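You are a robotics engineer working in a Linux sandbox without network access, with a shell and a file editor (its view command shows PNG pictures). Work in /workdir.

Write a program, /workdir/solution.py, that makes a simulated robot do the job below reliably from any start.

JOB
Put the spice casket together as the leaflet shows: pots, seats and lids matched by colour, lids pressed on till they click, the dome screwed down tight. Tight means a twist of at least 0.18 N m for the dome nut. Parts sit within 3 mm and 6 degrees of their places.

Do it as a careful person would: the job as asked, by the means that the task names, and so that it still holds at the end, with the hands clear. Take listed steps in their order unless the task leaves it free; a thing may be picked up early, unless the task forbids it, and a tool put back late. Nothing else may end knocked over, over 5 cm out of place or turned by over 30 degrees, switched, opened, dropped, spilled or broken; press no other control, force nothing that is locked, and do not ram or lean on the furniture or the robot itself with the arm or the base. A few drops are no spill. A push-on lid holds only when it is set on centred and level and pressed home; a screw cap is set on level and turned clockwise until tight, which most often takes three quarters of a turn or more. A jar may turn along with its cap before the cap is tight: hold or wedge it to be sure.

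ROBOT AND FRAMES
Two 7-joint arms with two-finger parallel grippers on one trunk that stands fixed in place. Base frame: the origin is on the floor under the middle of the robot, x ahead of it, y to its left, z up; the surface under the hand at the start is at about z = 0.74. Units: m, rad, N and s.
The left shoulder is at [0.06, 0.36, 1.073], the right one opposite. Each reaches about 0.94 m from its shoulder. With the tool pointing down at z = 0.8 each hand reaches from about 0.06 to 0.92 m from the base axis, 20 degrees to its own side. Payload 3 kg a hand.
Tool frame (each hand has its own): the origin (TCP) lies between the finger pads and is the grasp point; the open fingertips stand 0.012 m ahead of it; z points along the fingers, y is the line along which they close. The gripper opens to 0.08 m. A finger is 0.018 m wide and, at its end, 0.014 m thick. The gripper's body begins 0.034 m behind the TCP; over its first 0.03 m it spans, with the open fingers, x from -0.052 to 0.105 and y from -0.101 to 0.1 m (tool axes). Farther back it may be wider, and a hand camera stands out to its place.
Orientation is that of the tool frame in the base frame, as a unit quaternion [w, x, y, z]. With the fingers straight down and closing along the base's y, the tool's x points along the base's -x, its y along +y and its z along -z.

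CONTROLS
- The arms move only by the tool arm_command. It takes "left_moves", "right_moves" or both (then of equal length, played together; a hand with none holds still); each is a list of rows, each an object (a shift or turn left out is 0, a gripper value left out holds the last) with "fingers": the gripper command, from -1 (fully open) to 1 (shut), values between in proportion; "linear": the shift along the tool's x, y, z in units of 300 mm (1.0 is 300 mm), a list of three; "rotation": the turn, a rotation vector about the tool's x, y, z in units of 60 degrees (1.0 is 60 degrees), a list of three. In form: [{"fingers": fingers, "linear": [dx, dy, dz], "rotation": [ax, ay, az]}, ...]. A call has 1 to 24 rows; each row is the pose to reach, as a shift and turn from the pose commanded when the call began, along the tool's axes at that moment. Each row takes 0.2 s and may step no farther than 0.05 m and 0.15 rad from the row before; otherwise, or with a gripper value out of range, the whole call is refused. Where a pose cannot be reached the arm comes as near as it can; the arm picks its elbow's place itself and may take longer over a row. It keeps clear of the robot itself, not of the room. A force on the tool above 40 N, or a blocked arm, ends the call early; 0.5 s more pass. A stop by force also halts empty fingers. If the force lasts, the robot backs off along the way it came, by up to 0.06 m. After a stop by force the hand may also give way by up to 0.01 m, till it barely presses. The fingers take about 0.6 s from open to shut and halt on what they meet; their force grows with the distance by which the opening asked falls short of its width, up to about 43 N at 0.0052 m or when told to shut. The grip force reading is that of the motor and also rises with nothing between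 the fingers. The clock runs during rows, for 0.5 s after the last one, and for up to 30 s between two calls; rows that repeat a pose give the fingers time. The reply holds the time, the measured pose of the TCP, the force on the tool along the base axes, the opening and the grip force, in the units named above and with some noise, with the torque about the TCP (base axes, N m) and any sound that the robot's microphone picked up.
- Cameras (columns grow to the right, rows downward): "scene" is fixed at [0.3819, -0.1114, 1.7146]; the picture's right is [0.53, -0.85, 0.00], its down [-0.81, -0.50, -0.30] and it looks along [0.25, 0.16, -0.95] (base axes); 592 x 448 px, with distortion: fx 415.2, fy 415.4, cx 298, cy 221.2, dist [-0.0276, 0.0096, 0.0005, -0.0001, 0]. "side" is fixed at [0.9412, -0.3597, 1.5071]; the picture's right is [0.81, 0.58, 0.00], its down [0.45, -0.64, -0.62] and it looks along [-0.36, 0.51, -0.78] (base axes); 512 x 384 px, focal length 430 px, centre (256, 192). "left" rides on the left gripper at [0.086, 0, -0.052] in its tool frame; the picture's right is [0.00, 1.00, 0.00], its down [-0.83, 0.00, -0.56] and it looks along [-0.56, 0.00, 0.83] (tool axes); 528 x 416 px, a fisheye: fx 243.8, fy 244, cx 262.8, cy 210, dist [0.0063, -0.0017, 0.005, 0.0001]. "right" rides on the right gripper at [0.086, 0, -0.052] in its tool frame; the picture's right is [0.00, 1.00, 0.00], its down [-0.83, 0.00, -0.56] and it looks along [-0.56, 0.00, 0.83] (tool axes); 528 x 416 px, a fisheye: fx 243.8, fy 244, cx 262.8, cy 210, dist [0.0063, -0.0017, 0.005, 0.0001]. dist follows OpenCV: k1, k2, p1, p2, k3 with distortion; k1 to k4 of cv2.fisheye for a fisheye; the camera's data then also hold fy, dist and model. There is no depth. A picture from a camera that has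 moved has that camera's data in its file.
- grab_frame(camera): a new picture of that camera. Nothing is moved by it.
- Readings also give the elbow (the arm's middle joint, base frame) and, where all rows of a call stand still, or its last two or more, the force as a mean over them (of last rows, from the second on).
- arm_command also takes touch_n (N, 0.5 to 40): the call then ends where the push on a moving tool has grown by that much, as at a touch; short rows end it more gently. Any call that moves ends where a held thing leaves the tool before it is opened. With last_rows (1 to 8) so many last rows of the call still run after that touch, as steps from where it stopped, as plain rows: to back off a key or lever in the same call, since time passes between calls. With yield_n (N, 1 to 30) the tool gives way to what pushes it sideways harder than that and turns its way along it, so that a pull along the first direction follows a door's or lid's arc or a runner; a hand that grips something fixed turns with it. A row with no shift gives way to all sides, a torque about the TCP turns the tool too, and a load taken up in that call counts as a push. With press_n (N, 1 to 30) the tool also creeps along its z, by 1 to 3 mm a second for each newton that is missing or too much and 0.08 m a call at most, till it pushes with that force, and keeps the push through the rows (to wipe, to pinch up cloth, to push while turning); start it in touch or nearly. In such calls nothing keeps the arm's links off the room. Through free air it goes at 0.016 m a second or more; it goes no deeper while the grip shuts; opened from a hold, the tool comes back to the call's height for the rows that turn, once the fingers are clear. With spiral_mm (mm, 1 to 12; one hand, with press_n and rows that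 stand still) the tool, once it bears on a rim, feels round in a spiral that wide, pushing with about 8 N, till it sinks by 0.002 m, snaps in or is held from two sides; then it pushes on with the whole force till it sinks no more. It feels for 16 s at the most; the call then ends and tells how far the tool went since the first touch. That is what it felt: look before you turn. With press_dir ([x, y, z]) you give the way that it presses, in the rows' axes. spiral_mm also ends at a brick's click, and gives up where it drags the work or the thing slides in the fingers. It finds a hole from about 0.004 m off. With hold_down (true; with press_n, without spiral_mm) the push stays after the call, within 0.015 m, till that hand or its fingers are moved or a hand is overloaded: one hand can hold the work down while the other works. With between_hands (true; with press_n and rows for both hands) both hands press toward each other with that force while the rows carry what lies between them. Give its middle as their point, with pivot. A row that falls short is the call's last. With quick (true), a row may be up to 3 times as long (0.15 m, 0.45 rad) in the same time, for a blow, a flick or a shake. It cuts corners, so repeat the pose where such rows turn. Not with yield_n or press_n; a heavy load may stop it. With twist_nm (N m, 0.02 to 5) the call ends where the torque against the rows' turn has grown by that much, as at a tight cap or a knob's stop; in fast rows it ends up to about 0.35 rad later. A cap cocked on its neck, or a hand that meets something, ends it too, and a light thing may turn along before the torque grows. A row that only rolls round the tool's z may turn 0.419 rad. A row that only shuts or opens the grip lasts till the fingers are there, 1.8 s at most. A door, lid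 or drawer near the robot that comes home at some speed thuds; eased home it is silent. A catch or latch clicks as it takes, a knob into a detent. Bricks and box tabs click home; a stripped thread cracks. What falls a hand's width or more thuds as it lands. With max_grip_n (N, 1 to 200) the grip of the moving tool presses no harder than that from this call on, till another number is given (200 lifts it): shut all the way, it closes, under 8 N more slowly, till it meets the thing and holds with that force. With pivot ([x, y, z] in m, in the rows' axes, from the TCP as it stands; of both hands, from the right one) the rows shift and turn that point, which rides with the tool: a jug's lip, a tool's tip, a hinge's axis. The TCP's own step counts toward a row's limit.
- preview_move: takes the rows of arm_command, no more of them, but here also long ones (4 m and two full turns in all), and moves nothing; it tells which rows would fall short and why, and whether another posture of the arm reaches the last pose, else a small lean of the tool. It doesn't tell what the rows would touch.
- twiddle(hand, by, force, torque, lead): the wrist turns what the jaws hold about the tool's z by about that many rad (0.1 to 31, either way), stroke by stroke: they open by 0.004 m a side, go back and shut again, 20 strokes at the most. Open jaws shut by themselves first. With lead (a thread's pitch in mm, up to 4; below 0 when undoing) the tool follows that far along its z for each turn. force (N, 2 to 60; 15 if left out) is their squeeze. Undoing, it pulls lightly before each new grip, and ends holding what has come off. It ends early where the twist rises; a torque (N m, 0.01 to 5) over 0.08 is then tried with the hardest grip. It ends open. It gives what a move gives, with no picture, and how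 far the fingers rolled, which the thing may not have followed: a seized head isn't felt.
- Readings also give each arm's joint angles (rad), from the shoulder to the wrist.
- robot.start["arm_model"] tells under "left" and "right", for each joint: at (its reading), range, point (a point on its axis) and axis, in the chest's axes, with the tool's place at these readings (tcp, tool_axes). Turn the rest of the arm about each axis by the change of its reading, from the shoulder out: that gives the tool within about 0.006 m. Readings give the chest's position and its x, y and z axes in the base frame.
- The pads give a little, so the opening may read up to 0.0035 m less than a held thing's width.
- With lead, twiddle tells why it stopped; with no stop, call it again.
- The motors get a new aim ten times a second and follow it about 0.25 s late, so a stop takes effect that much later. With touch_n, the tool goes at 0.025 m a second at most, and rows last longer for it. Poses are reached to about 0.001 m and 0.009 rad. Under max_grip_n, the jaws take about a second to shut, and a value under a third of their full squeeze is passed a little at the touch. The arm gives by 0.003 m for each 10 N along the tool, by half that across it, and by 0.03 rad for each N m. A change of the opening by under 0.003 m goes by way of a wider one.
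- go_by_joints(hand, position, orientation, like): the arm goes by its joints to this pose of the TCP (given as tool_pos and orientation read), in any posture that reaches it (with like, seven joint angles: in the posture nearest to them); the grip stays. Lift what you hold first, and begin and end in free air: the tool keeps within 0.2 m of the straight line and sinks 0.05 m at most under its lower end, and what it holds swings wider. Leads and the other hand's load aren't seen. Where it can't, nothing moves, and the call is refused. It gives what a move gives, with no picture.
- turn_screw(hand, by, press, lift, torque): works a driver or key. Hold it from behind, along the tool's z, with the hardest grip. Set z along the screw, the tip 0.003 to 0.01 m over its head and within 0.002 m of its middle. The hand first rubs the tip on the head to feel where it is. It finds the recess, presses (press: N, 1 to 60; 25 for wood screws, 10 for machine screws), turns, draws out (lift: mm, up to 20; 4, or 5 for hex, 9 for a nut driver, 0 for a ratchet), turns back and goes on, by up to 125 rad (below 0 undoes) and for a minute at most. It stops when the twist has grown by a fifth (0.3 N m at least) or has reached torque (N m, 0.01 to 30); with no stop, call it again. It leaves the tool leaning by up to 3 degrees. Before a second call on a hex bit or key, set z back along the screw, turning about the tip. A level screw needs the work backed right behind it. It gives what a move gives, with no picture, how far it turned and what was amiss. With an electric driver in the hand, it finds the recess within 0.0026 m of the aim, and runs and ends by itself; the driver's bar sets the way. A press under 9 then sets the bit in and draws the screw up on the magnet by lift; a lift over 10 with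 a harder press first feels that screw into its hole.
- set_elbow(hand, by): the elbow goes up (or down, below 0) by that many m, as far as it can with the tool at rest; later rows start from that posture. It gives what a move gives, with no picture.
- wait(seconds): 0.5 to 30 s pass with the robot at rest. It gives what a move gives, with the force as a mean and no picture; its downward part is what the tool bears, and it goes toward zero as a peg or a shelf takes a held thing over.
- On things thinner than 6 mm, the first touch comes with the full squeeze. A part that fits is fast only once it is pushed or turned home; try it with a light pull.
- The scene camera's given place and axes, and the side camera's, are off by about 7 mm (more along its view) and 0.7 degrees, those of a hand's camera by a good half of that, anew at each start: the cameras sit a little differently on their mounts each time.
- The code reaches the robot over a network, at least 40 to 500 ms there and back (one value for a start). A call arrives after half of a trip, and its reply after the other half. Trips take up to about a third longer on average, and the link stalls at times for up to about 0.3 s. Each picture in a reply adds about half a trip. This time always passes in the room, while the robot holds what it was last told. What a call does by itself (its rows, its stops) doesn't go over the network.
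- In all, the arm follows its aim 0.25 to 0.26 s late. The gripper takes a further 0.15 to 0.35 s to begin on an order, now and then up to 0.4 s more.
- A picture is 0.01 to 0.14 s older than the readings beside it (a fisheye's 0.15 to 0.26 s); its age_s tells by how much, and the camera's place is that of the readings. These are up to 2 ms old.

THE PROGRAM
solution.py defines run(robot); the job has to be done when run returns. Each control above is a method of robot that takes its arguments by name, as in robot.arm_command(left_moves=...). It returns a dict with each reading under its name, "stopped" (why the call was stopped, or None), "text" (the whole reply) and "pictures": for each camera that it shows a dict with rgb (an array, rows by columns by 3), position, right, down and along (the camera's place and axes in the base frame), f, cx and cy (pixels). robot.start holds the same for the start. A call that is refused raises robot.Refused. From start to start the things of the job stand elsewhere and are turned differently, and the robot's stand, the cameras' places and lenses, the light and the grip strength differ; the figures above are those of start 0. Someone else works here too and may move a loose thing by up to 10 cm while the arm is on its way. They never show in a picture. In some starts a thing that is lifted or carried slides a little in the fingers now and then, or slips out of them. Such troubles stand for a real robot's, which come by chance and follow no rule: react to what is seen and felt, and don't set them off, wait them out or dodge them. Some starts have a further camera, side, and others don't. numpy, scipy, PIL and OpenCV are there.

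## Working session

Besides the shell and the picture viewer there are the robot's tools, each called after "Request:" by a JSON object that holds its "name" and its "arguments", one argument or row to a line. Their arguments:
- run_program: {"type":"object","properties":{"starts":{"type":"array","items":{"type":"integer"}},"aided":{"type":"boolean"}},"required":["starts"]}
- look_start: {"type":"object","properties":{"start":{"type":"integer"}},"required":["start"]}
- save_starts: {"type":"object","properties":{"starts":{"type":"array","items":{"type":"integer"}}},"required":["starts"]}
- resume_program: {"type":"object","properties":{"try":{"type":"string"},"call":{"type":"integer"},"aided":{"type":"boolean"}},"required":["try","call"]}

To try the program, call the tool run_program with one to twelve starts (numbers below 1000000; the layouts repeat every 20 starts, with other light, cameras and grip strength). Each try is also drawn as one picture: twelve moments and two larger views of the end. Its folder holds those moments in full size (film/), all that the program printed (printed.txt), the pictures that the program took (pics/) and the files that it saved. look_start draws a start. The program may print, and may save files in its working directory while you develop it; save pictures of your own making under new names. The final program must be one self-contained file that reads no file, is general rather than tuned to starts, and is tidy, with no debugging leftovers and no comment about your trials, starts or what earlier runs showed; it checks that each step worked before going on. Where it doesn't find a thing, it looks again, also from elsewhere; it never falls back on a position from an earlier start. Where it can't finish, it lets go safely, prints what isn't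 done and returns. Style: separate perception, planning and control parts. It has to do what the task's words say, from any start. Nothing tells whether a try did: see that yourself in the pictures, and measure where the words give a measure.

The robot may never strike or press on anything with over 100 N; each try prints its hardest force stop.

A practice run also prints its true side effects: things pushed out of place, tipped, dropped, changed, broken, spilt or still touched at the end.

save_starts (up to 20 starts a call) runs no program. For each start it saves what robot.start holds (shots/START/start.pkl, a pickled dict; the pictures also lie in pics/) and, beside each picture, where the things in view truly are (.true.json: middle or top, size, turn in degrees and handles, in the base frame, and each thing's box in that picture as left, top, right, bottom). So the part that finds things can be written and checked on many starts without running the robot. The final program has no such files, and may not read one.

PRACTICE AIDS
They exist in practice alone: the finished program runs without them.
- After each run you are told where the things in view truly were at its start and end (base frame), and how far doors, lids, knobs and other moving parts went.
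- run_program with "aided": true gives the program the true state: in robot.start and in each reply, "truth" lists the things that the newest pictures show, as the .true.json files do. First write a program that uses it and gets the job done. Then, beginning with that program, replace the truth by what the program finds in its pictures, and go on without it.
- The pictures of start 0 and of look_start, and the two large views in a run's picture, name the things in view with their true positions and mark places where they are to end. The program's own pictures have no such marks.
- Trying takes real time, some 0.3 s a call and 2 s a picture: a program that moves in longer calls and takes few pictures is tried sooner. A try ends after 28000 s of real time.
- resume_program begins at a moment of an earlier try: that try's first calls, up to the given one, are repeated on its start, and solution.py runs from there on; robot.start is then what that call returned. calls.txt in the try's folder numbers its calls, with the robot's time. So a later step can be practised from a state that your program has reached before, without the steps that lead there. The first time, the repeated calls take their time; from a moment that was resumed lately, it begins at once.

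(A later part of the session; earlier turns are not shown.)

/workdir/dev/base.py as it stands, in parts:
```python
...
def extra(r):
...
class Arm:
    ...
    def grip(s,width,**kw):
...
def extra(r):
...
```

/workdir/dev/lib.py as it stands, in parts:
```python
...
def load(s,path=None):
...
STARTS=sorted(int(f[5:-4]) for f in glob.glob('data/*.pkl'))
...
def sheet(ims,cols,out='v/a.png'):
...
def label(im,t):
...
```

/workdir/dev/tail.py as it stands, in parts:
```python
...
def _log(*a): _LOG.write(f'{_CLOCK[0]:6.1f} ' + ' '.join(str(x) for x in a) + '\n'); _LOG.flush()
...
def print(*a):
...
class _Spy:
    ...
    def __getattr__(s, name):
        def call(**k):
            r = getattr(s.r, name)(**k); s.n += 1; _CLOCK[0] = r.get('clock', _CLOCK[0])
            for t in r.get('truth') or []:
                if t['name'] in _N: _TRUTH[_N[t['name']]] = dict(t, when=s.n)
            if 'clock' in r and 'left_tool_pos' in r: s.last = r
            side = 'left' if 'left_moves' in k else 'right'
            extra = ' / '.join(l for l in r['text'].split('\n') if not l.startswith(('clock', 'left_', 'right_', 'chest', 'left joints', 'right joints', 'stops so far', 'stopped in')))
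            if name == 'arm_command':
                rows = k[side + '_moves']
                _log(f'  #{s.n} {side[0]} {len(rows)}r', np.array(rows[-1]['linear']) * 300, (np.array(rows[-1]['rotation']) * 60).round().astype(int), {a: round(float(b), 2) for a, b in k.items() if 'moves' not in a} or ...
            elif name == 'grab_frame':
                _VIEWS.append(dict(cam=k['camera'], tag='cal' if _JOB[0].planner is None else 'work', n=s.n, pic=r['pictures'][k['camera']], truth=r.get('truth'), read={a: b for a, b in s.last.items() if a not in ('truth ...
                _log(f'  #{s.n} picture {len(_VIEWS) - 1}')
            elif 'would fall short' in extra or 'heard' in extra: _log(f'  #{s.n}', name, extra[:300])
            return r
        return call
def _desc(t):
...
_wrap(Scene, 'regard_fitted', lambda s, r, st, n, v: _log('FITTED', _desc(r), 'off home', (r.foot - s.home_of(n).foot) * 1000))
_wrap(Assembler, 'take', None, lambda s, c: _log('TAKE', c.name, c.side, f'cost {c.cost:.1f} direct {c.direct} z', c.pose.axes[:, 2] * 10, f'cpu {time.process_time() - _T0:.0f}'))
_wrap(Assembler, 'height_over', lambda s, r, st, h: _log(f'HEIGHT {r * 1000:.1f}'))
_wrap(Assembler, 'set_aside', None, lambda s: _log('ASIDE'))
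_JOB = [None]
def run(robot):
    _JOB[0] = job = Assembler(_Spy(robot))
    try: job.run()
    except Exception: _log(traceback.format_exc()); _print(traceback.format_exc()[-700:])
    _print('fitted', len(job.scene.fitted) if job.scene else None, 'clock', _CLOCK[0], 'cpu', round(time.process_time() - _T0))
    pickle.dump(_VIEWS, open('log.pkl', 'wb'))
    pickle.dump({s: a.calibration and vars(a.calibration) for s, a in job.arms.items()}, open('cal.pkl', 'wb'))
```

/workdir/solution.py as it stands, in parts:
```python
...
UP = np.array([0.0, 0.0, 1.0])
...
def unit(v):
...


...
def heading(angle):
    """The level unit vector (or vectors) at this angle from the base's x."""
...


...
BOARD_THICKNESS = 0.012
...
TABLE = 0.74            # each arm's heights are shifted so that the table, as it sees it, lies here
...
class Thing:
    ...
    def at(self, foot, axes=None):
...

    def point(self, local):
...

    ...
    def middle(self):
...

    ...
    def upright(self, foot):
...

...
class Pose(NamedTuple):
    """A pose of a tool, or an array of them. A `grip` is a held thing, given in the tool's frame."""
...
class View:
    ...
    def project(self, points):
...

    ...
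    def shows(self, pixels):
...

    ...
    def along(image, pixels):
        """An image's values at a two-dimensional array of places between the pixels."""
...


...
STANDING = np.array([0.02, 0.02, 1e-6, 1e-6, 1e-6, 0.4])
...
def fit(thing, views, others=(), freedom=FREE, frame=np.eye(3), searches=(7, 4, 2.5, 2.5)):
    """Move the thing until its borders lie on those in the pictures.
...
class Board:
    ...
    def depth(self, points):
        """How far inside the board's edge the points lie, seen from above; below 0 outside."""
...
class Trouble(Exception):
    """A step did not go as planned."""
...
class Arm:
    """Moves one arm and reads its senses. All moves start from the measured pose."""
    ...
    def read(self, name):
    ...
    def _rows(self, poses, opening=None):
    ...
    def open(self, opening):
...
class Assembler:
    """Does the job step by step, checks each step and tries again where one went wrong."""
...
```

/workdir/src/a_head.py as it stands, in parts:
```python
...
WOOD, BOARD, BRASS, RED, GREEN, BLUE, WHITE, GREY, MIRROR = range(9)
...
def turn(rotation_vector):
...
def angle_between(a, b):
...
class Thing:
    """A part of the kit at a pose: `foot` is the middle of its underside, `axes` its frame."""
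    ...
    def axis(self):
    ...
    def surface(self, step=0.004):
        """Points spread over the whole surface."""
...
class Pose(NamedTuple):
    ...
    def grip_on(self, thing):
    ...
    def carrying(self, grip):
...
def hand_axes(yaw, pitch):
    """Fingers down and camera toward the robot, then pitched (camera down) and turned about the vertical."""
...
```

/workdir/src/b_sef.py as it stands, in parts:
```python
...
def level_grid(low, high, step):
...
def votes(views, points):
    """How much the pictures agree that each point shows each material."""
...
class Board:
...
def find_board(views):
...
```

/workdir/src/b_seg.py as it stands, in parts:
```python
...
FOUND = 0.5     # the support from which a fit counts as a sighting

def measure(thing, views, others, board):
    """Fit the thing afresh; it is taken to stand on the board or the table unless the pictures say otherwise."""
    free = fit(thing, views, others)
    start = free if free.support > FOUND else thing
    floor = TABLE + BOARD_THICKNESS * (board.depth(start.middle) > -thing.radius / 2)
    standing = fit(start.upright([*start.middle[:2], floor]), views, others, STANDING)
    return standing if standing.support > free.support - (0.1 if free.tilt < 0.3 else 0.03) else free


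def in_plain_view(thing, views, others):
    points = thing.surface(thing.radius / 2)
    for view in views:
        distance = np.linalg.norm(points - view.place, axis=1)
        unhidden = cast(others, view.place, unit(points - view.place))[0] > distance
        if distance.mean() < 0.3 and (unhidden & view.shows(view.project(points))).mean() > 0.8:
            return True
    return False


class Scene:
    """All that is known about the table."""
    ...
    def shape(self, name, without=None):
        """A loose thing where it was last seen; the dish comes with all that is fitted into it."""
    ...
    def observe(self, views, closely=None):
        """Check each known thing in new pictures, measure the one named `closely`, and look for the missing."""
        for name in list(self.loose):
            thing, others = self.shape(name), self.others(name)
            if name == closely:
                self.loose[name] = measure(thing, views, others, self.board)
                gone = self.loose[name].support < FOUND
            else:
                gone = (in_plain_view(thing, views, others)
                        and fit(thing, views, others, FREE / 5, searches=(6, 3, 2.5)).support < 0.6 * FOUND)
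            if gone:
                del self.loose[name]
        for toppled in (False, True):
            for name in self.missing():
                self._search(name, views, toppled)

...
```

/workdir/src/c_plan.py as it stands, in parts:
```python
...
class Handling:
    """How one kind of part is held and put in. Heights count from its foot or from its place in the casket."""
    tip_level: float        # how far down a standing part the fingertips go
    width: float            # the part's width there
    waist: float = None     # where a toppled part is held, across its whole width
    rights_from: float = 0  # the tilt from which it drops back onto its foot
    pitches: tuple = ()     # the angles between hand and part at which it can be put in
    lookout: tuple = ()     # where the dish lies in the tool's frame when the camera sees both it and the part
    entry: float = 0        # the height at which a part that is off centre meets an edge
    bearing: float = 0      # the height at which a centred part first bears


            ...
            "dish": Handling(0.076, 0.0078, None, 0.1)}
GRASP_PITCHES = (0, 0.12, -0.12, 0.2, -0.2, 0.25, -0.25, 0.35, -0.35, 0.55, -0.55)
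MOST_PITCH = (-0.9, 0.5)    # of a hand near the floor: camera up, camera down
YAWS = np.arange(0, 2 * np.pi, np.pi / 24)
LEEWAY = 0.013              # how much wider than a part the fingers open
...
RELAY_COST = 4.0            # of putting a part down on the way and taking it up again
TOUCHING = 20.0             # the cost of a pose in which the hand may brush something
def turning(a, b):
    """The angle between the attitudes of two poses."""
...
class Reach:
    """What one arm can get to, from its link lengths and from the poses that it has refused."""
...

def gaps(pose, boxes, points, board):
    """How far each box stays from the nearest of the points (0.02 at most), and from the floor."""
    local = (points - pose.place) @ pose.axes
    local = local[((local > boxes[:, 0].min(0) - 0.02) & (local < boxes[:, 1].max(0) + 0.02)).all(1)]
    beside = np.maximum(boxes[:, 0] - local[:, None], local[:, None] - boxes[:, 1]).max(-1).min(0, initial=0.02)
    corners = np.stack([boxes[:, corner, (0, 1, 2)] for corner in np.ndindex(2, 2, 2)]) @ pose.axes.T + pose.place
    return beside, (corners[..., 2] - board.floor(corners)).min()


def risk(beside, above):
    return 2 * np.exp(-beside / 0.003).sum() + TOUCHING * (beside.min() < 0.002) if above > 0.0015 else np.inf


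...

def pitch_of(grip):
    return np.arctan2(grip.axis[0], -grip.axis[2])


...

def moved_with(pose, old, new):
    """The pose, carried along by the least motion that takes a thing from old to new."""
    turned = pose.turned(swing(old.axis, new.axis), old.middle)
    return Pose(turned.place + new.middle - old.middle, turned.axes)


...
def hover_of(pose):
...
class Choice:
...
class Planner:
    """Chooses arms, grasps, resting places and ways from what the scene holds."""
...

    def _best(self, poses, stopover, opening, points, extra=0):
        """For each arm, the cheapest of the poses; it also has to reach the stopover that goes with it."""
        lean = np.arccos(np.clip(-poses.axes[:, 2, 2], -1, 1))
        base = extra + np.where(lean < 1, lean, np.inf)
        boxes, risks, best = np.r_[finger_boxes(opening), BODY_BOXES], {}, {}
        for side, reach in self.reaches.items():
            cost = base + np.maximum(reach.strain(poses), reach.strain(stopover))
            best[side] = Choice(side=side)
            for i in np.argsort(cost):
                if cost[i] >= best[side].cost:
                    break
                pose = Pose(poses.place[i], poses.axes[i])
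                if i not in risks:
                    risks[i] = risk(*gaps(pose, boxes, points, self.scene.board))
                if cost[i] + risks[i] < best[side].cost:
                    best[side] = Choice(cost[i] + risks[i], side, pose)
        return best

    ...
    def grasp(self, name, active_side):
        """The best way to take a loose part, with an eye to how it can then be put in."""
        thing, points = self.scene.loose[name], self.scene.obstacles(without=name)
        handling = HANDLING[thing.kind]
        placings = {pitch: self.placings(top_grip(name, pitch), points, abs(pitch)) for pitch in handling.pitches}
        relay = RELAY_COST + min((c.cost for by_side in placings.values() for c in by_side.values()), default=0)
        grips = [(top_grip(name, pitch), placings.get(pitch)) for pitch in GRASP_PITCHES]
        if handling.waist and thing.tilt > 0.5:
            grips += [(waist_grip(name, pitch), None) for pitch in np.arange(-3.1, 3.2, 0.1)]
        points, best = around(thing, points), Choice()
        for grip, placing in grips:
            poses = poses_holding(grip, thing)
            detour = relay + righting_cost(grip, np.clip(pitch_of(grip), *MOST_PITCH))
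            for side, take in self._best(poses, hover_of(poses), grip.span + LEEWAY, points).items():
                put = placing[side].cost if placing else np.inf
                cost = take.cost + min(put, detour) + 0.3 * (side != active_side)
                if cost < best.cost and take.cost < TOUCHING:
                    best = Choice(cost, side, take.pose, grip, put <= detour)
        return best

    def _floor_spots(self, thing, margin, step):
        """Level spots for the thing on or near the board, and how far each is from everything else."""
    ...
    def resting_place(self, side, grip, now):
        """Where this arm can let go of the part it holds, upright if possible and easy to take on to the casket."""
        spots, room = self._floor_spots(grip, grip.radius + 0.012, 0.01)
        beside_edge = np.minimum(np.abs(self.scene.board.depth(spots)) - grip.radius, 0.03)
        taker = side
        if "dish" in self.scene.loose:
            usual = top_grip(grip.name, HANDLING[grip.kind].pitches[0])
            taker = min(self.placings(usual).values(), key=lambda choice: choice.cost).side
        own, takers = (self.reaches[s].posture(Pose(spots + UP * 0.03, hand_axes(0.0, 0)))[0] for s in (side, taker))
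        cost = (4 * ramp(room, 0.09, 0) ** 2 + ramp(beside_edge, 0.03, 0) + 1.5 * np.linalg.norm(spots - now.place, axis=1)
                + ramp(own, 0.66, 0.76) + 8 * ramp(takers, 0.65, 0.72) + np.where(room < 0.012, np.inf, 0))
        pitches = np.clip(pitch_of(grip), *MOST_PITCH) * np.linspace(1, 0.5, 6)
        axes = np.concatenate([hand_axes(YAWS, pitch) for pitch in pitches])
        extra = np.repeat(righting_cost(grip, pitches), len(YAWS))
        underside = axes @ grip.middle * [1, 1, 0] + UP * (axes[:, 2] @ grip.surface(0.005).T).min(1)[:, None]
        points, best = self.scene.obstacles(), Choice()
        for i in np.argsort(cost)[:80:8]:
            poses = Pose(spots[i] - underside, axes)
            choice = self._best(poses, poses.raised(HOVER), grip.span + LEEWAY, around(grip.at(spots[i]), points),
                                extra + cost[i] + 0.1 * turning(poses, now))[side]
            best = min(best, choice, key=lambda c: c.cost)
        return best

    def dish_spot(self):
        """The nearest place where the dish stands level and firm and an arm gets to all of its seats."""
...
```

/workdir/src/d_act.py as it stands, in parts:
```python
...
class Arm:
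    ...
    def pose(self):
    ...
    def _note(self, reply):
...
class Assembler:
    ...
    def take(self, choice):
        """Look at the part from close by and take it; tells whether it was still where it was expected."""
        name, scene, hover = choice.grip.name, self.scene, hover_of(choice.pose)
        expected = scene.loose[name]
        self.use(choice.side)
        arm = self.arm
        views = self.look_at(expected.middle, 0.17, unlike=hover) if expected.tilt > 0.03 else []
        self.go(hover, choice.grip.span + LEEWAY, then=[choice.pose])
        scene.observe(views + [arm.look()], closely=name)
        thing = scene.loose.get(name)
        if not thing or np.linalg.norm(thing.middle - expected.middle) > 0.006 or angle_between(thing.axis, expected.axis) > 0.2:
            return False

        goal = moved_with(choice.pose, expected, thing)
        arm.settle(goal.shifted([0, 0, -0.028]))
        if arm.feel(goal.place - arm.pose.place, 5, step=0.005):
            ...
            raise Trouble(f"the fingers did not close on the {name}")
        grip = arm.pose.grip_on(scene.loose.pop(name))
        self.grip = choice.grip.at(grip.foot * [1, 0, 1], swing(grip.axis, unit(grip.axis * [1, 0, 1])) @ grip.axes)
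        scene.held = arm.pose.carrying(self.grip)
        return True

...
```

```bash
cd /workdir && python - <<'E'
p='src/b_seg.py'; s=open(p).read()
a=s.index('def measure('); b=s.index('def in_plain_view')
s=s[:a]+'''def right_way_round(pot, views):
    """A pot has the same outline from both ends; only at the open one does a rim stand out from the inside."""
    rings = np.multiply.outer([0.0155, 0.0165, 0.0195, 0.0205], heading(np.arange(0, 2 * np.pi, np.pi / 24)))
    evidence = 0
    for view in views:
        sight = view.place - pot.middle
        facing = unit(sight) @ pot.axis
        pixels = view.project(pot.point(rings + UP * pot.height * (facing > 0)))
        shown = view.shows(pixels).all(0)
        if abs(facing) > 0.4 and np.linalg.norm(sight) < 0.3 and shown.mean() > 0.5:
            level = np.log(view.along(view.rgb, pixels).mean(-1) + 10)[:, shown]
            contrast = np.median(np.abs(level[2:].max(0) - level[:2].mean(0)))
            evidence += np.sign(facing) * np.clip(np.log(contrast / 0.075 + 1e-6), -1, 1)
    return pot if evidence >= 0 else pot.at(pot.point(UP * pot.height), pot.axes * [1, -1, -1])


def measure(thing, views, others, board):
    """Fit the thing afresh; it is taken to stand on the board or the table unless the pictures say otherwise."""
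    free = fit(thing, views, others)
    start = free if free.support > FOUND else thing
    floor = TABLE + BOARD_THICKNESS * (board.depth(start.middle) > -thing.radius / 2)
    standing = fit(start.upright([*start.middle[:2], floor]), views, others, STANDING)
    best = standing if standing.support > free.support - (0.1 if free.tilt < 0.3 else 0.03) else free
    return right_way_round(best, views) if thing.kind == "pot" else best


'''+s[b:]
s=s.replace('''                gone = self.loose[name].support < FOUND
''','''                unmoved = np.linalg.norm(self.loose[name].middle - thing.middle) < 0.003
                gone = self.loose[name].support < (0.7 * FOUND if unmoved else FOUND)
''')
open(p,'w').write(s)

p='dev/tail.py'; s=open(p).read()
s=s.replace("_log('TAKE', c.name, c.side, f'cost {c.cost:.1f} direct {c.direct} z'","_log('TAKE', c.grip.name, c.side, f'cost {c.cost:.1f} direct {c.direct} pitch {pitch_of(c.grip):.2f} z'")
s=s.replace("""            elif 'would fall short' in extra or 'heard' in extra""","""            elif name == 'twiddle': _log(f'  #{s.n} twiddle', k, np.array(r[k['hand'] + '_tool_pos']) * 1000, extra[:300])
            elif 'would fall short' in extra or 'heard' in extra""")
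s=s.replace("""            return r
        return call""","""            if _CLOCK[0] > _MAXCLOCK or len(_VIEWS) > _MAXPICS: raise KeyboardInterrupt
            return r
        return call""")
s=s.replace("_JOB = [None]\n","""_JOB = [None]; _RNG = [None]
exec(open('/workdir/dev/opts.py').read()) if False else None
#OPTS
_follow = Arm.follow; _DROPPED = {}
def _follow_dropping(self, poses, opening=None):
    job = _JOB[0]; g = job.grip
    if g and len(poses) >= 5 and _DROPPED.get(g.name, 0) < 1 and _RNG[0].random() < _DROP.get(g.kind, 0):
        _DROPPED[g.name] = _DROPPED.get(g.name, 0) + 1
        k = _RNG[0].integers(max(int(len(poses) * _DROPFROM) - 2, 0), len(poses) - 1)
        if k > 16: _follow(self, poses[:k - 8]); poses = poses[k - 8:]; k = 8
        rows = self._rows((poses + [poses[-1]] * 3)[:k + 4])
        for r in rows[self.side + '_moves'][k:]: r['fingers'] = 1 - 2 * (g.span + 0.02) / 0.08
        self._note(self.robot.arm_command(**rows)); _log('DROP', g.name)
        raise Trouble('dropped on purpose ' + g.name)
    return _follow(self, poses, opening)
Arm.follow = _follow_dropping
_lower = Assembler.lower_in
def _lower_off(self, goal, home):
    off = _OFFSET * heading(_RNG[0].random() * 7); _log('LOWER', self.grip.name, 'offset', off * 1000)
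    return _lower(self, Pose(goal.place + off, goal.axes), home)
Assembler.lower_in = _lower_off
""".replace("exec(open('/workdir/dev/opts.py').read()) if False else None\n",""))
s=s.replace("    _JOB[0] = job =","    _RNG[0] = np.random.default_rng(int(np.asarray(robot.start['pictures']['left']['rgb']).sum()))\n    _JOB[0] = job =")
s=s.replace("except Exception: _log","except (Exception, KeyboardInterrupt): _log")
open(p,'w').write(s)
E
cat > mk.sh <<'E'
#!/bin/bash
cd /workdir
if [ "$1" = final ]; then cat src/*.py > solution.py; else cat src/*.py dev/tail.py | sed "s/^#OPTS/_DROP = {}; _DROPFROM = 0; _OFFSET = 0; _MAXCLOCK = 2500; _MAXPICS = 170; $1/" > solution.py; fi
python -m py_compile solution.py && wc -l solution.py; rm -rf __pycache__
E
./mk.sh "_OFFSET = 0.002"; cat dev/s3.py; ls data | head -50
```

```text
1700 solution.py
from lib import *
start=pickle.load(open('shots/0/start.pkl','rb'))
for s in map(int,sys.argv[1:]):
    f=f'data/scene{s}.pk'
    if not os.path.exists(f):
        L,V=load(s); T=truth(L); C=[v for v,e in zip(V,L) if e['tag']=='cal']
        S=Scene(find_board(C)); S.observe(C); S.clutter=find_clutter(C,S.others(None),S.board)
        print(s,'missing',S.missing(),[(n,round(np.degrees(t.tilt)),T[n].true_tilt) for n,t in S.loose.items() if t.tilt>0.01 or T[n].true_tilt>1])
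        pickle.dump((vars(S.board),{n:(t.foot,t.axes) for n,t in S.loose.items()},S.clutter),open(f,'wb'))
    b,lo,cl=pickle.load(open(f,'rb')); S=Scene(Board(**b)); S.loose={n:Thing(n,*p) for n,p in lo.items()}; S.clutter=cl
    P=Planner(S,{sd:Reach(sd,start) for sd in('left','right')}); t0=time.time()
    d=P.dish_spot(); out=f'{s} dish shift {np.linalg.norm((d.foot-S.loose["dish"].foot)[:2])*1000:.0f}'; S.loose['dish']=d; side='left'
    for step in STEPS:
        todo=list(step)
        while todo:
            c=min((P.grasp(n,side) for n in todo),key=lambda c:c.cost); n=c.name; side=c.side; g=c.pose.grip_on(S.loose[n]); pit=np.arctan2(g.axis[0],-g.axis[2])
            out+=f' | {n[0]+n[-3:-1]} {side[0]}{c.cost:.1f}'+(f' p{pit:.2f}' if abs(pit)>0.01 else '')
            if not c.direct:
                del S.loose[n]; r=P.resting_place(side,g,c.pose); S.loose[n]=t=r.pose.carrying(g); out+=f' RELAY {t.foot[:2]} {r.cost:.1f}'
            else: del S.loose[n]; S.fitted.append(n); todo.remove(n)
            if len(out)>900: break
    print(out,f'{time.time()-t0:.0f}s')
21.pkl
22.pkl
24.pkl
25.pkl
26.pkl
27.pkl
28.pkl
30.pkl
31.pkl
32.pkl
36.pkl
37.pkl
38.pkl
39.pkl
cal21.pk
cal22.pk
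cal24.pk
cal25.pk
cal26.pk
cal27.pk
cal28.pk
cal30.pk
cal31.pk
cal32.pk
cal36.pk
cal37.pk
cal38.pk
cal39.pk
fit21.pk
fit22.pk
fit24.pk
fit25.pk
fit26.pk
fit27.pk
fit28.pk
fit30.pk
fit31.pk
fit32.pk
fit36.pk
fit37.pk
fit38.pk
fit39.pk
scene21.pk
scene22.pk
scene24.pk
scene25.pk
scene26.pk
scene27.pk
scene30.pk
scene31.pk
```

```bash
cd /workdir && sed -i 's/n=c.name; side=c.side; g=c.pose.grip_on(S.loose\[n\])/n=c.grip.name; side=c.side; g=c.grip/' dev/s3.py && python dev/s3.py 21 22 24 27 30 31 && cat > dev/s4.py <<'E'
from lib import *
start=pickle.load(open('shots/0/start.pkl','rb')); rng=np.random.default_rng(1)
for s in map(int,sys.argv[1:]):
  for name,tilt in (('red pot',90),('red pot',180),('green lid',135),('nut',90),('red pot',90),('green lid',135)):
    b,lo,cl=pickle.load(open(f'data/scene{s}.pk','rb')); S=Scene(Board(**b)); S.loose={n:Thing(n,*p) for n,p in lo.items()}; S.clutter=cl
    P=Planner(S,{sd:Reach(sd,start) for sd in('left','right')}); t0=time.time(); S.loose['dish']=P.dish_spot()
    t=S.loose.pop(name); spots,room=P._floor_spots(t,0.03,0.01); ok=spots[(room>0.008)&(np.linalg.norm(spots-S.loose['dish'].foot,axis=1)<0.2)&(spots[:,0]<0.8)]; spot=ok[rng.integers(len(ok))]
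    t=t.at(spot,turn(heading(rng.random()*7)*np.radians(tilt))); t=t.at(t.foot+UP*(spot[2]-t.surface()[:,2].min())); S.loose[name]=t
    c=P.grasp(name,'left'); out=f'{s} {name} {tilt} at {spot[:2]}'
    if c.pose:
        out+=f' {c.side} cost {c.cost:.1f} rel pitch {np.degrees(pitch_of(c.grip)):.0f} lean {np.degrees(np.arccos(-c.pose.axes[2,2])):.0f} t {time.time()-t0:.1f}'; del S.loose[name]
        r=P.resting_place(c.side,c.grip,c.pose)
        if r.pose: out+=f' -> tilt {np.degrees(r.pose.carrying(c.grip).tilt):.0f} lean {np.degrees(np.arccos(-r.pose.axes[2,2])):.0f} cost {r.cost:.1f} at {r.pose.place} z {r.pose.axes[:,2]} t {time.time()-t0:.1f}'
    print(out)
E
python dev/s4.py 21 24 30
```

```text
21 dish shift 0 | gpo l1.1 p0.12 | wpo r1.4 p0.12 | bpo r1.8 p0.25 | rpo r1.8 p0.12 | wli r0.9 | rli r0.9 | bli r0.9 | gli r0.9 | dom l0.4 | nnu l0.8 67s
22 dish shift 0 | rpo l1.1 p0.12 | bpo l1.1 p0.12 | wpo l1.9 p0.25 | gpo l4.4 p0.12 | wli l0.9 | rli l0.9 | gli l1.0 | bli l1.1 | dom l0.1 | nnu r5.2 RELAY [0.69 0.02] 0.2 | nnu l1.1 58s
24 dish shift 0 | gpo l1.1 p0.12 | rpo l1.5 p0.25 | wpo l1.4 p0.25 | bpo r2.0 p0.12 | wli r0.9 | rli r0.9 | gli r1.1 | bli r1.4 | dom l0.4 | nnu r2.3 66sTraceback (most recent call last):
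  File "/workdir/dev/s3.py", line 16, in <module>
    c=min((P.grasp(n,side) for n in todo),key=lambda c:c.cost); n=c.grip.name; side=c.side; g=c.grip; pit=np.arctan2(g.axis[0],-g.axis[2])
  File "/workdir/dev/s3.py", line 16, in <genexpr>
    c=min((P.grasp(n,side) for n in todo),key=lambda c:c.cost); n=c.grip.name; side=c.side; g=c.grip; pit=np.arctan2(g.axis[0],-g.axis[2])
           ~~~~~~~^^^^^^^^
  File "<string>", line 1036, in grasp
KeyError: 'blue pot'
python3.13: can't open file '/workdir/dev/s4.py': [Errno 2] No such file or directory
```

```bash
cd /workdir && python - <<'E'
p='src/c_plan.py'; s=open(p).read()
a=s.index('def gaps('); b=s.index('def risk(')
s=s[:a]+'''def gaps(pose, boxes, points, board):
    """How far each box stays from the nearest of the points (0.02 at most), and from the floor."""
    low, high = boxes[:, 0, :, None].astype(np.float32), boxes[:, 1, :, None].astype(np.float32)
    local = (pose.axes.T @ points.T - (pose.place @ pose.axes)[:, None]).astype(np.float32)
    local = local.compress(((local > low.min(0) - 0.02) & (local < high.max(0) + 0.02)).all(0), axis=1)
    beside = np.maximum(low - local, local - high).max(1).min(1, initial=0.02)
    corners = np.stack([boxes[:, corner, (0, 1, 2)] for corner in np.ndindex(2, 2, 2)]) @ pose.axes.T + pose.place
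    return beside, (corners[..., 2] - board.floor(corners)).min()


'''+s[b:]
s=s.replace('''    def _best(self, poses, stopover, opening, points, extra=0):
        """For each arm, the cheapest of the poses; it also has to reach the stopover that goes with it."""''','''    def _best(self, poses, stopover, opening, points, extra=0, limit=np.inf):
        """For each arm, the cheapest pose under the limit; it also has to reach the stopover that goes with it."""''')
s=s.replace("if cost[i] >= best[side].cost:","if cost[i] >= min(best[side].cost, limit):")
s=s.replace('''            for side, take in self._best(poses, hover_of(poses), grip.span + LEEWAY, points).items():
                put = placing[side].cost if placing else np.inf
                cost = take.cost + min(put, detour) + 0.3 * (side != active_side)
                if cost < best.cost and take.cost < TOUCHING:
                    best = Choice(cost, side, take.pose, grip, put <= detour)
''','''            onward = {side: min(placing[side].cost if placing else np.inf, detour) for side in self.reaches}
            limit = best.cost - min(onward.values())
            for side, take in self._best(poses, hover_of(poses), grip.span + LEEWAY, points, limit=limit).items():
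                cost = take.cost + onward[side] + 0.3 * (side != active_side)
                if cost < best.cost and take.cost < TOUCHING:
                    best = Choice(cost, side, take.pose, grip, onward[side] < detour)
''')
s=s.replace("extra + cost[i] + 0.1 * turning(poses, now))[side]","extra + cost[i] + 0.1 * turning(poses, now), best.cost)[side]")
open(p,'w').write(s)
E
python dev/s3.py 21 22 30 31; cat > dev/s4.py <<'E'
from lib import *
start=pickle.load(open('shots/0/start.pkl','rb')); rng=np.random.default_rng(1)
for s in map(int,sys.argv[1:]):
  for name,tilt in (('red pot',90),('red pot',180),('green lid',135),('nut',90),('red pot',90),('green lid',135)):
    b,lo,cl=pickle.load(open(f'data/scene{s}.pk','rb')); S=Scene(Board(**b)); S.loose={n:Thing(n,*p) for n,p in lo.items()}; S.clutter=cl
    P=Planner(S,{sd:Reach(sd,start) for sd in('left','right')}); t0=time.time(); S.loose['dish']=P.dish_spot()
    t=S.loose.pop(name); spots,room=P._floor_spots(t,0.03,0.01); ok=spots[(room>0.008)&(np.linalg.norm(spots-S.loose['dish'].foot,axis=1)<0.2)&(spots[:,0]<0.8)]; spot=ok[rng.integers(len(ok))]
    t=t.at(spot,turn(heading(rng.random()*7)*np.radians(tilt))); t=t.at(t.foot+UP*(spot[2]-t.surface()[:,2].min())); S.loose[name]=t
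    c=P.grasp(name,'left'); out=f'{s} {name} {tilt} at {spot[:2]}'
    if c.pose:
        out+=f' {c.side} cost {c.cost:.1f} rel pitch {np.degrees(pitch_of(c.grip)):.0f} lean {np.degrees(np.arccos(-c.pose.axes[2,2])):.0f} t {time.time()-t0:.1f}'; del S.loose[name]
        r=P.resting_place(c.side,c.grip,c.pose)
        if r.pose: out+=f' -> tilt {np.degrees(r.pose.carrying(c.grip).tilt):.0f} lean {np.degrees(np.arccos(-r.pose.axes[2,2])):.0f} cost {r.cost:.1f} at {r.pose.place} z {r.pose.axes[:,2]} t {time.time()-t0:.1f}'
    print(out)
E
python dev/s4.py 21 24 30
```

```text
21 dish shift 0 | gpo l1.1 p0.12 | wpo r1.4 p0.12 | bpo r1.8 p0.25 | rpo r1.8 p0.12 | wli r0.9 | rli r0.9 | bli r0.9 | gli r0.9 | dom l0.4 | nnu l0.8 8s
22 dish shift 0 | rpo l1.1 p0.12 | bpo l1.1 p0.12 | wpo l1.9 p0.25 | gpo l4.4 p0.12 | rli l0.9 | wli l0.9 | gli l1.0 | bli l1.1 | dom l0.1 | nnu r5.2 RELAY [0.69 0.02] 0.2 | nnu l1.1 7s
30 dish shift 35 | bpo l1.1 p0.12 | gpo l1.7 p0.25 | rpo l2.9 p0.25 | wpo r3.5 p0.12 | rli l1.2 | gli l0.9 | wli l1.3 p0.20 | bli r1.9 p0.20 | dom l0.4 | nnu l0.8 8s
31 dish shift 51 | bpo l1.1 p0.12 | gpo l1.2 p0.12 | wpo r1.9 p0.25 | rpo r2.2 p0.25 | wli r0.9 | rli r0.9 | gli r1.0 | bli r1.8 p0.20 | dom l0.4 | nnu l0.8 8s
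21 red pot 90 at [0.53 0.16] left cost 13.4 rel pitch -92 lean 16 t 1.4 -> tilt 143 lean 52 cost 7.3 at [0.42 0.15 0.77] z [ 0.3   0.72 -0.62] t 1.7
21 red pot 180 at [ 0.54 -0.07] left cost 14.6 rel pitch -143 lean 37 t 1.2 -> tilt 165 lean 52 cost 10.2 at [0.4  0.09 0.76] z [-0.48 -0.62 -0.62] t 1.5
21 green lid 135 at [ 0.63 -0.04] left cost 12.6 rel pitch -126 lean 10 t 0.7 -> tilt 178 lean 52 cost 9.5 at [0.4  0.1  0.76] z [-0.48 -0.62 -0.62] t 1.2
21 nut 90 at [0.69 0.18]
21 red pot 90 at [0.46 0.08] right cost 6.8 rel pitch -69 lean 25 t 0.8 -> tilt 120 lean 52 cost 2.0 at [0.43 0.12 0.77] z [ 0.2  -0.76 -0.62] t 1.1
21 green lid 135 at [ 0.63 -0.03] right cost 8.9 rel pitch -103 lean 32 t 0.7 -> tilt 155 lean 52 cost 4.2 at [0.4  0.1  0.76] z [ 0.2  -0.76 -0.62] t 1.1
24 red pot 90 at [ 0.66 -0.05] left cost 5.9 rel pitch -52 lean 39 t 0.5 -> tilt 103 lean 52 cost 1.6 at [0.42 0.23 0.77] z [ 0.3   0.72 -0.62] t 0.9
24 red pot 180 at [ 0.57 -0.07] right cost 15.0 rel pitch -143 lean 37 t 1.2 -> tilt 170 lean 46 cost 10.5 at [0.43 0.19 0.76] z [ 0.44 -0.57 -0.69] t 1.7
24 green lid 135 at [0.45 0.18] left cost 9.1 rel pitch -103 lean 32 t 0.6 -> tilt 155 lean 52 cost 3.9 at [0.41 0.21 0.76] z [ 0.3   0.72 -0.62] t 1.0
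24 nut 90 at [0.68 0.01]
24 red pot 90 at [ 0.6  -0.05] left cost 6.9 rel pitch -80 lean 13 t 0.5 -> tilt 132 lean 52 cost 3.0 at [0.41 0.22 0.77] z [-0.48  0.62 -0.62] t 0.9
24 green lid 135 at [0.65 0.  ]
30 red pot 90 at [0.52 0.28] left cost 5.9 rel pitch -57 lean 34 t 0.6 -> tilt 109 lean 52 cost 1.4 at [0.52 0.33 0.77] z [-0.1  -0.78 -0.62] t 0.9
30 red pot 180 at [0.57 0.06] left cost 15.7 rel pitch -160 lean 20 t 1.3 -> tilt 148 lean 52 cost 11.1 at [0.51 0.29 0.77] z [-0.2  -0.76 -0.62] t 1.5
30 green lid 135 at [0.73 0.01] left cost 8.5 rel pitch -97 lean 38 t 0.6 -> tilt 149 lean 52 cost 4.0 at [0.53 0.4  0.76] z [ 0.2  -0.76 -0.62] t 0.9
30 nut 90 at [0.54 0.07] left cost 7.3 rel pitch -69 lean 22 t 0.5 -> tilt 120 lean 52 cost 2.5 at [0.52 0.34 0.76] z [ 0.1   0.78 -0.62] t 1.0
30 red pot 90 at [0.73 0.23]
30 green lid 135 at [0.57 0.31] left cost 9.7 rel pitch -103 lean 32 t 0.7 -> tilt 155 lean 52 cost 3.9 at [0.54 0.42 0.76] z [ 0.2  -0.76 -0.62] t 0.9
```

```bash
cd /workdir && python - <<'E'
p='src/c_plan.py'; s=open(p).read()
a=s.index('def pitch_of('); b=s.index('def moved_with(')
s=s[:a]+'''def end_grips(name):
    """The grips on both ends of a part that lies on its side, good only for taking it elsewhere."""
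    thing = Thing(name)
    thing.span = thing.height
    beside = HANDLING[thing.kind].end_hold * np.array([-1.0, 0, 0])
    return [Pose(thing.middle + beside, turn([0, -np.pi / 2, 0]) @ hand_axes(yaw, 0)).grip_on(thing)
            for yaw in (-np.pi / 2, np.pi / 2)]


def pitch_of(grip):
    """The hand's pitch at which the held part is upright."""
    return np.arctan2(-grip.axis[0], 1e-6 - grip.axis[2])


def righting_cost(grip, pitch):
    """The cost of letting the part go with the hand at this pitch, which may leave it tilted or toppled."""
    tilt = angle_between(hand_axes(0.0, pitch) @ grip.axis, UP)
    return 3 * tilt + RELAY_COST * (tilt > HANDLING[grip.kind].rights_from)


'''+s[b:]
s=s.replace("extra = np.repeat(righting_cost(grip, pitches), len(YAWS))","extra = np.repeat([righting_cost(grip, pitch) for pitch in pitches], len(YAWS))")
s=s.replace('''np.arange(-3.1, 3.2, 0.1)]
''','''np.arange(-3.1, 3.2, 0.1)]
            grips += [(grip, None) for grip in end_grips(name) if handling.end_hold]
''')
a=s.index('    waist: float'); b=s.index('GRASP_PITCHES =')
s=s[:a]+'''    rights_from: float      # the tilt from which it drops back onto its foot
    pitches: tuple = ()     # the angles between hand and part at which it can be put in
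    lookout: tuple = ()     # where the dish lies in the tool's frame when the camera sees both it and the part
    entry: float = 0        # the height at which a part that is off centre meets an edge
    bearing: float = 0      # the height at which a centred part first bears
    waist: float = 0        # where a toppled part is held across its whole width
    end_hold: float = 0     # how far from its axis a toppled part is held by its ends


HANDLING = {"pot": Handling(0.022, 0.0437, 0.6, (-0.12, -0.25, 0.25, 0.35), (0.04, 0, 0.16), 0.007, 0, 0.022, 0.018),
            "lid": Handling(0.012, 0.0132, 1.0, (0, -0.2, 0.2, 0.35), (0.04, 0, 0.15), 0.007, 0.002, 0.007),
            "nut": Handling(0.004, 0.0275, 0.4, (0,), (0.005, 0, 0.17), 0.011, 0.0078, 0.012, 0.005),
            "dome": Handling(0.075, 0.0292, 0.3, (0,), (0.125, 0, 0.215), 0.029, 0),
            "dish": Handling(0.076, 0.0078, 0.1)}
'''+s[b:]
open(p,'w').write(s)
p='src/d_act.py'; s=open(p).read()
a=s.index('        grip = arm.pose.grip_on(scene.loose.pop(name))'); b=s.index('        scene.held = arm.pose.carrying(self.grip)')
s=s[:a]+'''        offset = arm.pose.grip_on(scene.loose.pop(name)).foot - choice.grip.foot
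        self.grip = choice.grip.at(choice.grip.foot + offset * [1, 0, 1])     # the fingers have centred it
'''+s[b:]
open(p,'w').write(s)
E
python dev/s4.py 21 24 30; python - <<'E'
exec(open('/workdir/dev/lib.py').read())
print([ (g.foot,g.axis) for g in end_grips('red pot')])
ims=[]
for s in STARTS[:12]:
    L,V=load(s); C=[v for v,e in zip(V,L) if e['tag']=='cal']; b=find_board(C)
    g=level_grid((0.25,-0.6),(1.1,0.8),0.004)+UP*TABLE; w=votes(C,g); im=np.zeros((*g.shape[:2],3),np.uint8); im[...,2]=255*w[...,WOOD]; im[...,0]=255*w[...,BOARD]; im[...,1]=60*(b.depth(g)>-0.1)
    im=np.ascontiguousarray(im[::-1,::-1]); ims.append(label(im,str(s)))
sheet(ims,3)
E
```

```text
21 red pot 90 at [0.53 0.16] right cost 13.4 rel pitch -92 lean 16 t 1.3 -> tilt 40 lean 52 cost 7.3 at [0.44 0.15 0.77] z [ 0.39 -0.68 -0.62] t 1.5
21 red pot 180 at [ 0.54 -0.07] left cost 14.9 rel pitch -143 lean 37 t 0.6 -> tilt 92 lean 52 cost 10.3 at [0.42 0.13 0.77] z [-0.3  -0.72 -0.62] t 0.9
21 green lid 135 at [ 0.63 -0.04] left cost 12.6 rel pitch -126 lean 10 t 0.5 -> tilt 74 lean 52 cost 9.4 at [0.42 0.16 0.76] z [ 0.39  0.68 -0.62] t 0.8
21 nut 90 at [0.69 0.18] left cost 14.1 rel pitch 0 lean 10 t 0.6 -> tilt 90 lean 0 cost 9.2 at [0.44 0.12 0.76] z [ 0. -0. -1.] t 1.1
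21 red pot 90 at [0.46 0.08] right cost 7.1 rel pitch -69 lean 25 t 0.7 -> tilt 17 lean 52 cost 2.1 at [0.41 0.14 0.77] z [-0.48  0.62 -0.62] t 1.1
21 green lid 135 at [ 0.63 -0.03] left cost 12.3 rel pitch -120 lean 15 t 0.8 -> tilt 69 lean 52 cost 9.1 at [0.4  0.15 0.76] z [-0.48  0.62 -0.62] t 1.2
24 red pot 90 at [ 0.66 -0.05] left cost 6.5 rel pitch -63 lean 27 t 0.6 -> tilt 11 lean 52 cost 2.2 at [0.41 0.17 0.77] z [-0.3  -0.72 -0.62] t 0.8
24 red pot 180 at [ 0.57 -0.07] right cost 15.3 rel pitch -149 lean 31 t 0.7 -> tilt 103 lean 46 cost 10.8 at [0.43 0.19 0.77] z [ 0.44 -0.57 -0.69] t 1.0
24 green lid 135 at [0.45 0.18] left cost 8.4 rel pitch -109 lean 26 t 0.5 -> tilt 57 lean 52 cost 4.3 at [0.41 0.2  0.76] z [-0.2  -0.76 -0.62] t 0.9
24 nut 90 at [0.68 0.01] right cost 14.5 rel pitch 0 lean 17 t 0.7 -> tilt 90 lean 0 cost 9.2 at [0.45 0.18 0.76] z [-0.  0. -1.] t 0.9
24 red pot 90 at [ 0.6  -0.05] left cost 6.9 rel pitch -80 lean 13 t 0.5 -> tilt 29 lean 52 cost 3.1 at [0.44 0.21 0.77] z [ 0.39  0.68 -0.62] t 0.7
24 green lid 135 at [0.65 0.  ]
30 red pot 90 at [0.52 0.28] left cost 7.1 rel pitch 57 lean 34 t 0.7 -> tilt 29 lean 29 cost 2.3 at [0.53 0.31 0.77] z [ 0.12  0.46 -0.88] t 1.0
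30 red pot 180 at [0.57 0.06] left cost 16.1 rel pitch -166 lean 14 t 1.4 -> tilt 115 lean 52 cost 11.5 at [0.51 0.33 0.77] z [ 0.2   0.76 -0.62] t 1.7
30 green lid 135 at [0.73 0.01] left cost 12.3 rel pitch -120 lean 16 t 0.8 -> tilt 69 lean 52 cost 9.3 at [0.52 0.32 0.76] z [ 0.1   0.78 -0.62] t 1.1
30 nut 90 at [0.54 0.07] right cost 6.4 rel pitch -74 lean 16 t 0.4 -> tilt 23 lean 52 cost 5.9 at [0.52 0.32 0.76] z [ 0.    0.78 -0.62] t 1.0
30 red pot 90 at [0.73 0.23] left cost 14.4 rel pitch 0 lean 2 t 1.0 -> tilt 90 lean 0 cost 9.1 at [0.51 0.29 0.78] z [ 0. -0. -1.] t 1.2
30 green lid 135 at [0.57 0.31] left cost 9.0 rel pitch -109 lean 27 t 0.7 -> tilt 57 lean 52 cost 4.2 at [0.51 0.35 0.76] z [-0.2   0.76 -0.62] t 1.0
[(array([ 0.  , -0.02,  0.02]), array([-0.,  1., -0.])), (array([0.  , 0.02, 0.02]), array([-0., -1., -0.]))]
```

View /workdir/v/a.png

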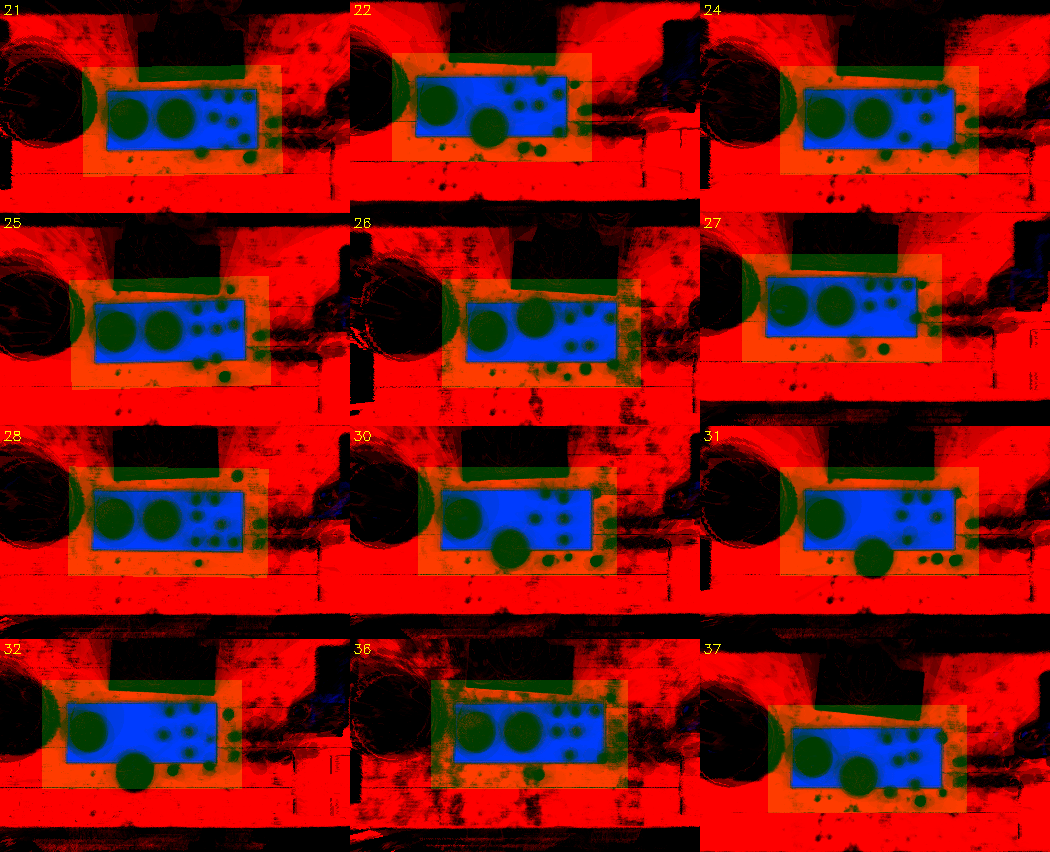

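```bash
cd /workdir && ./mk.sh "_OFFSET = 0.002"
```

```text
1714 solution.py
```

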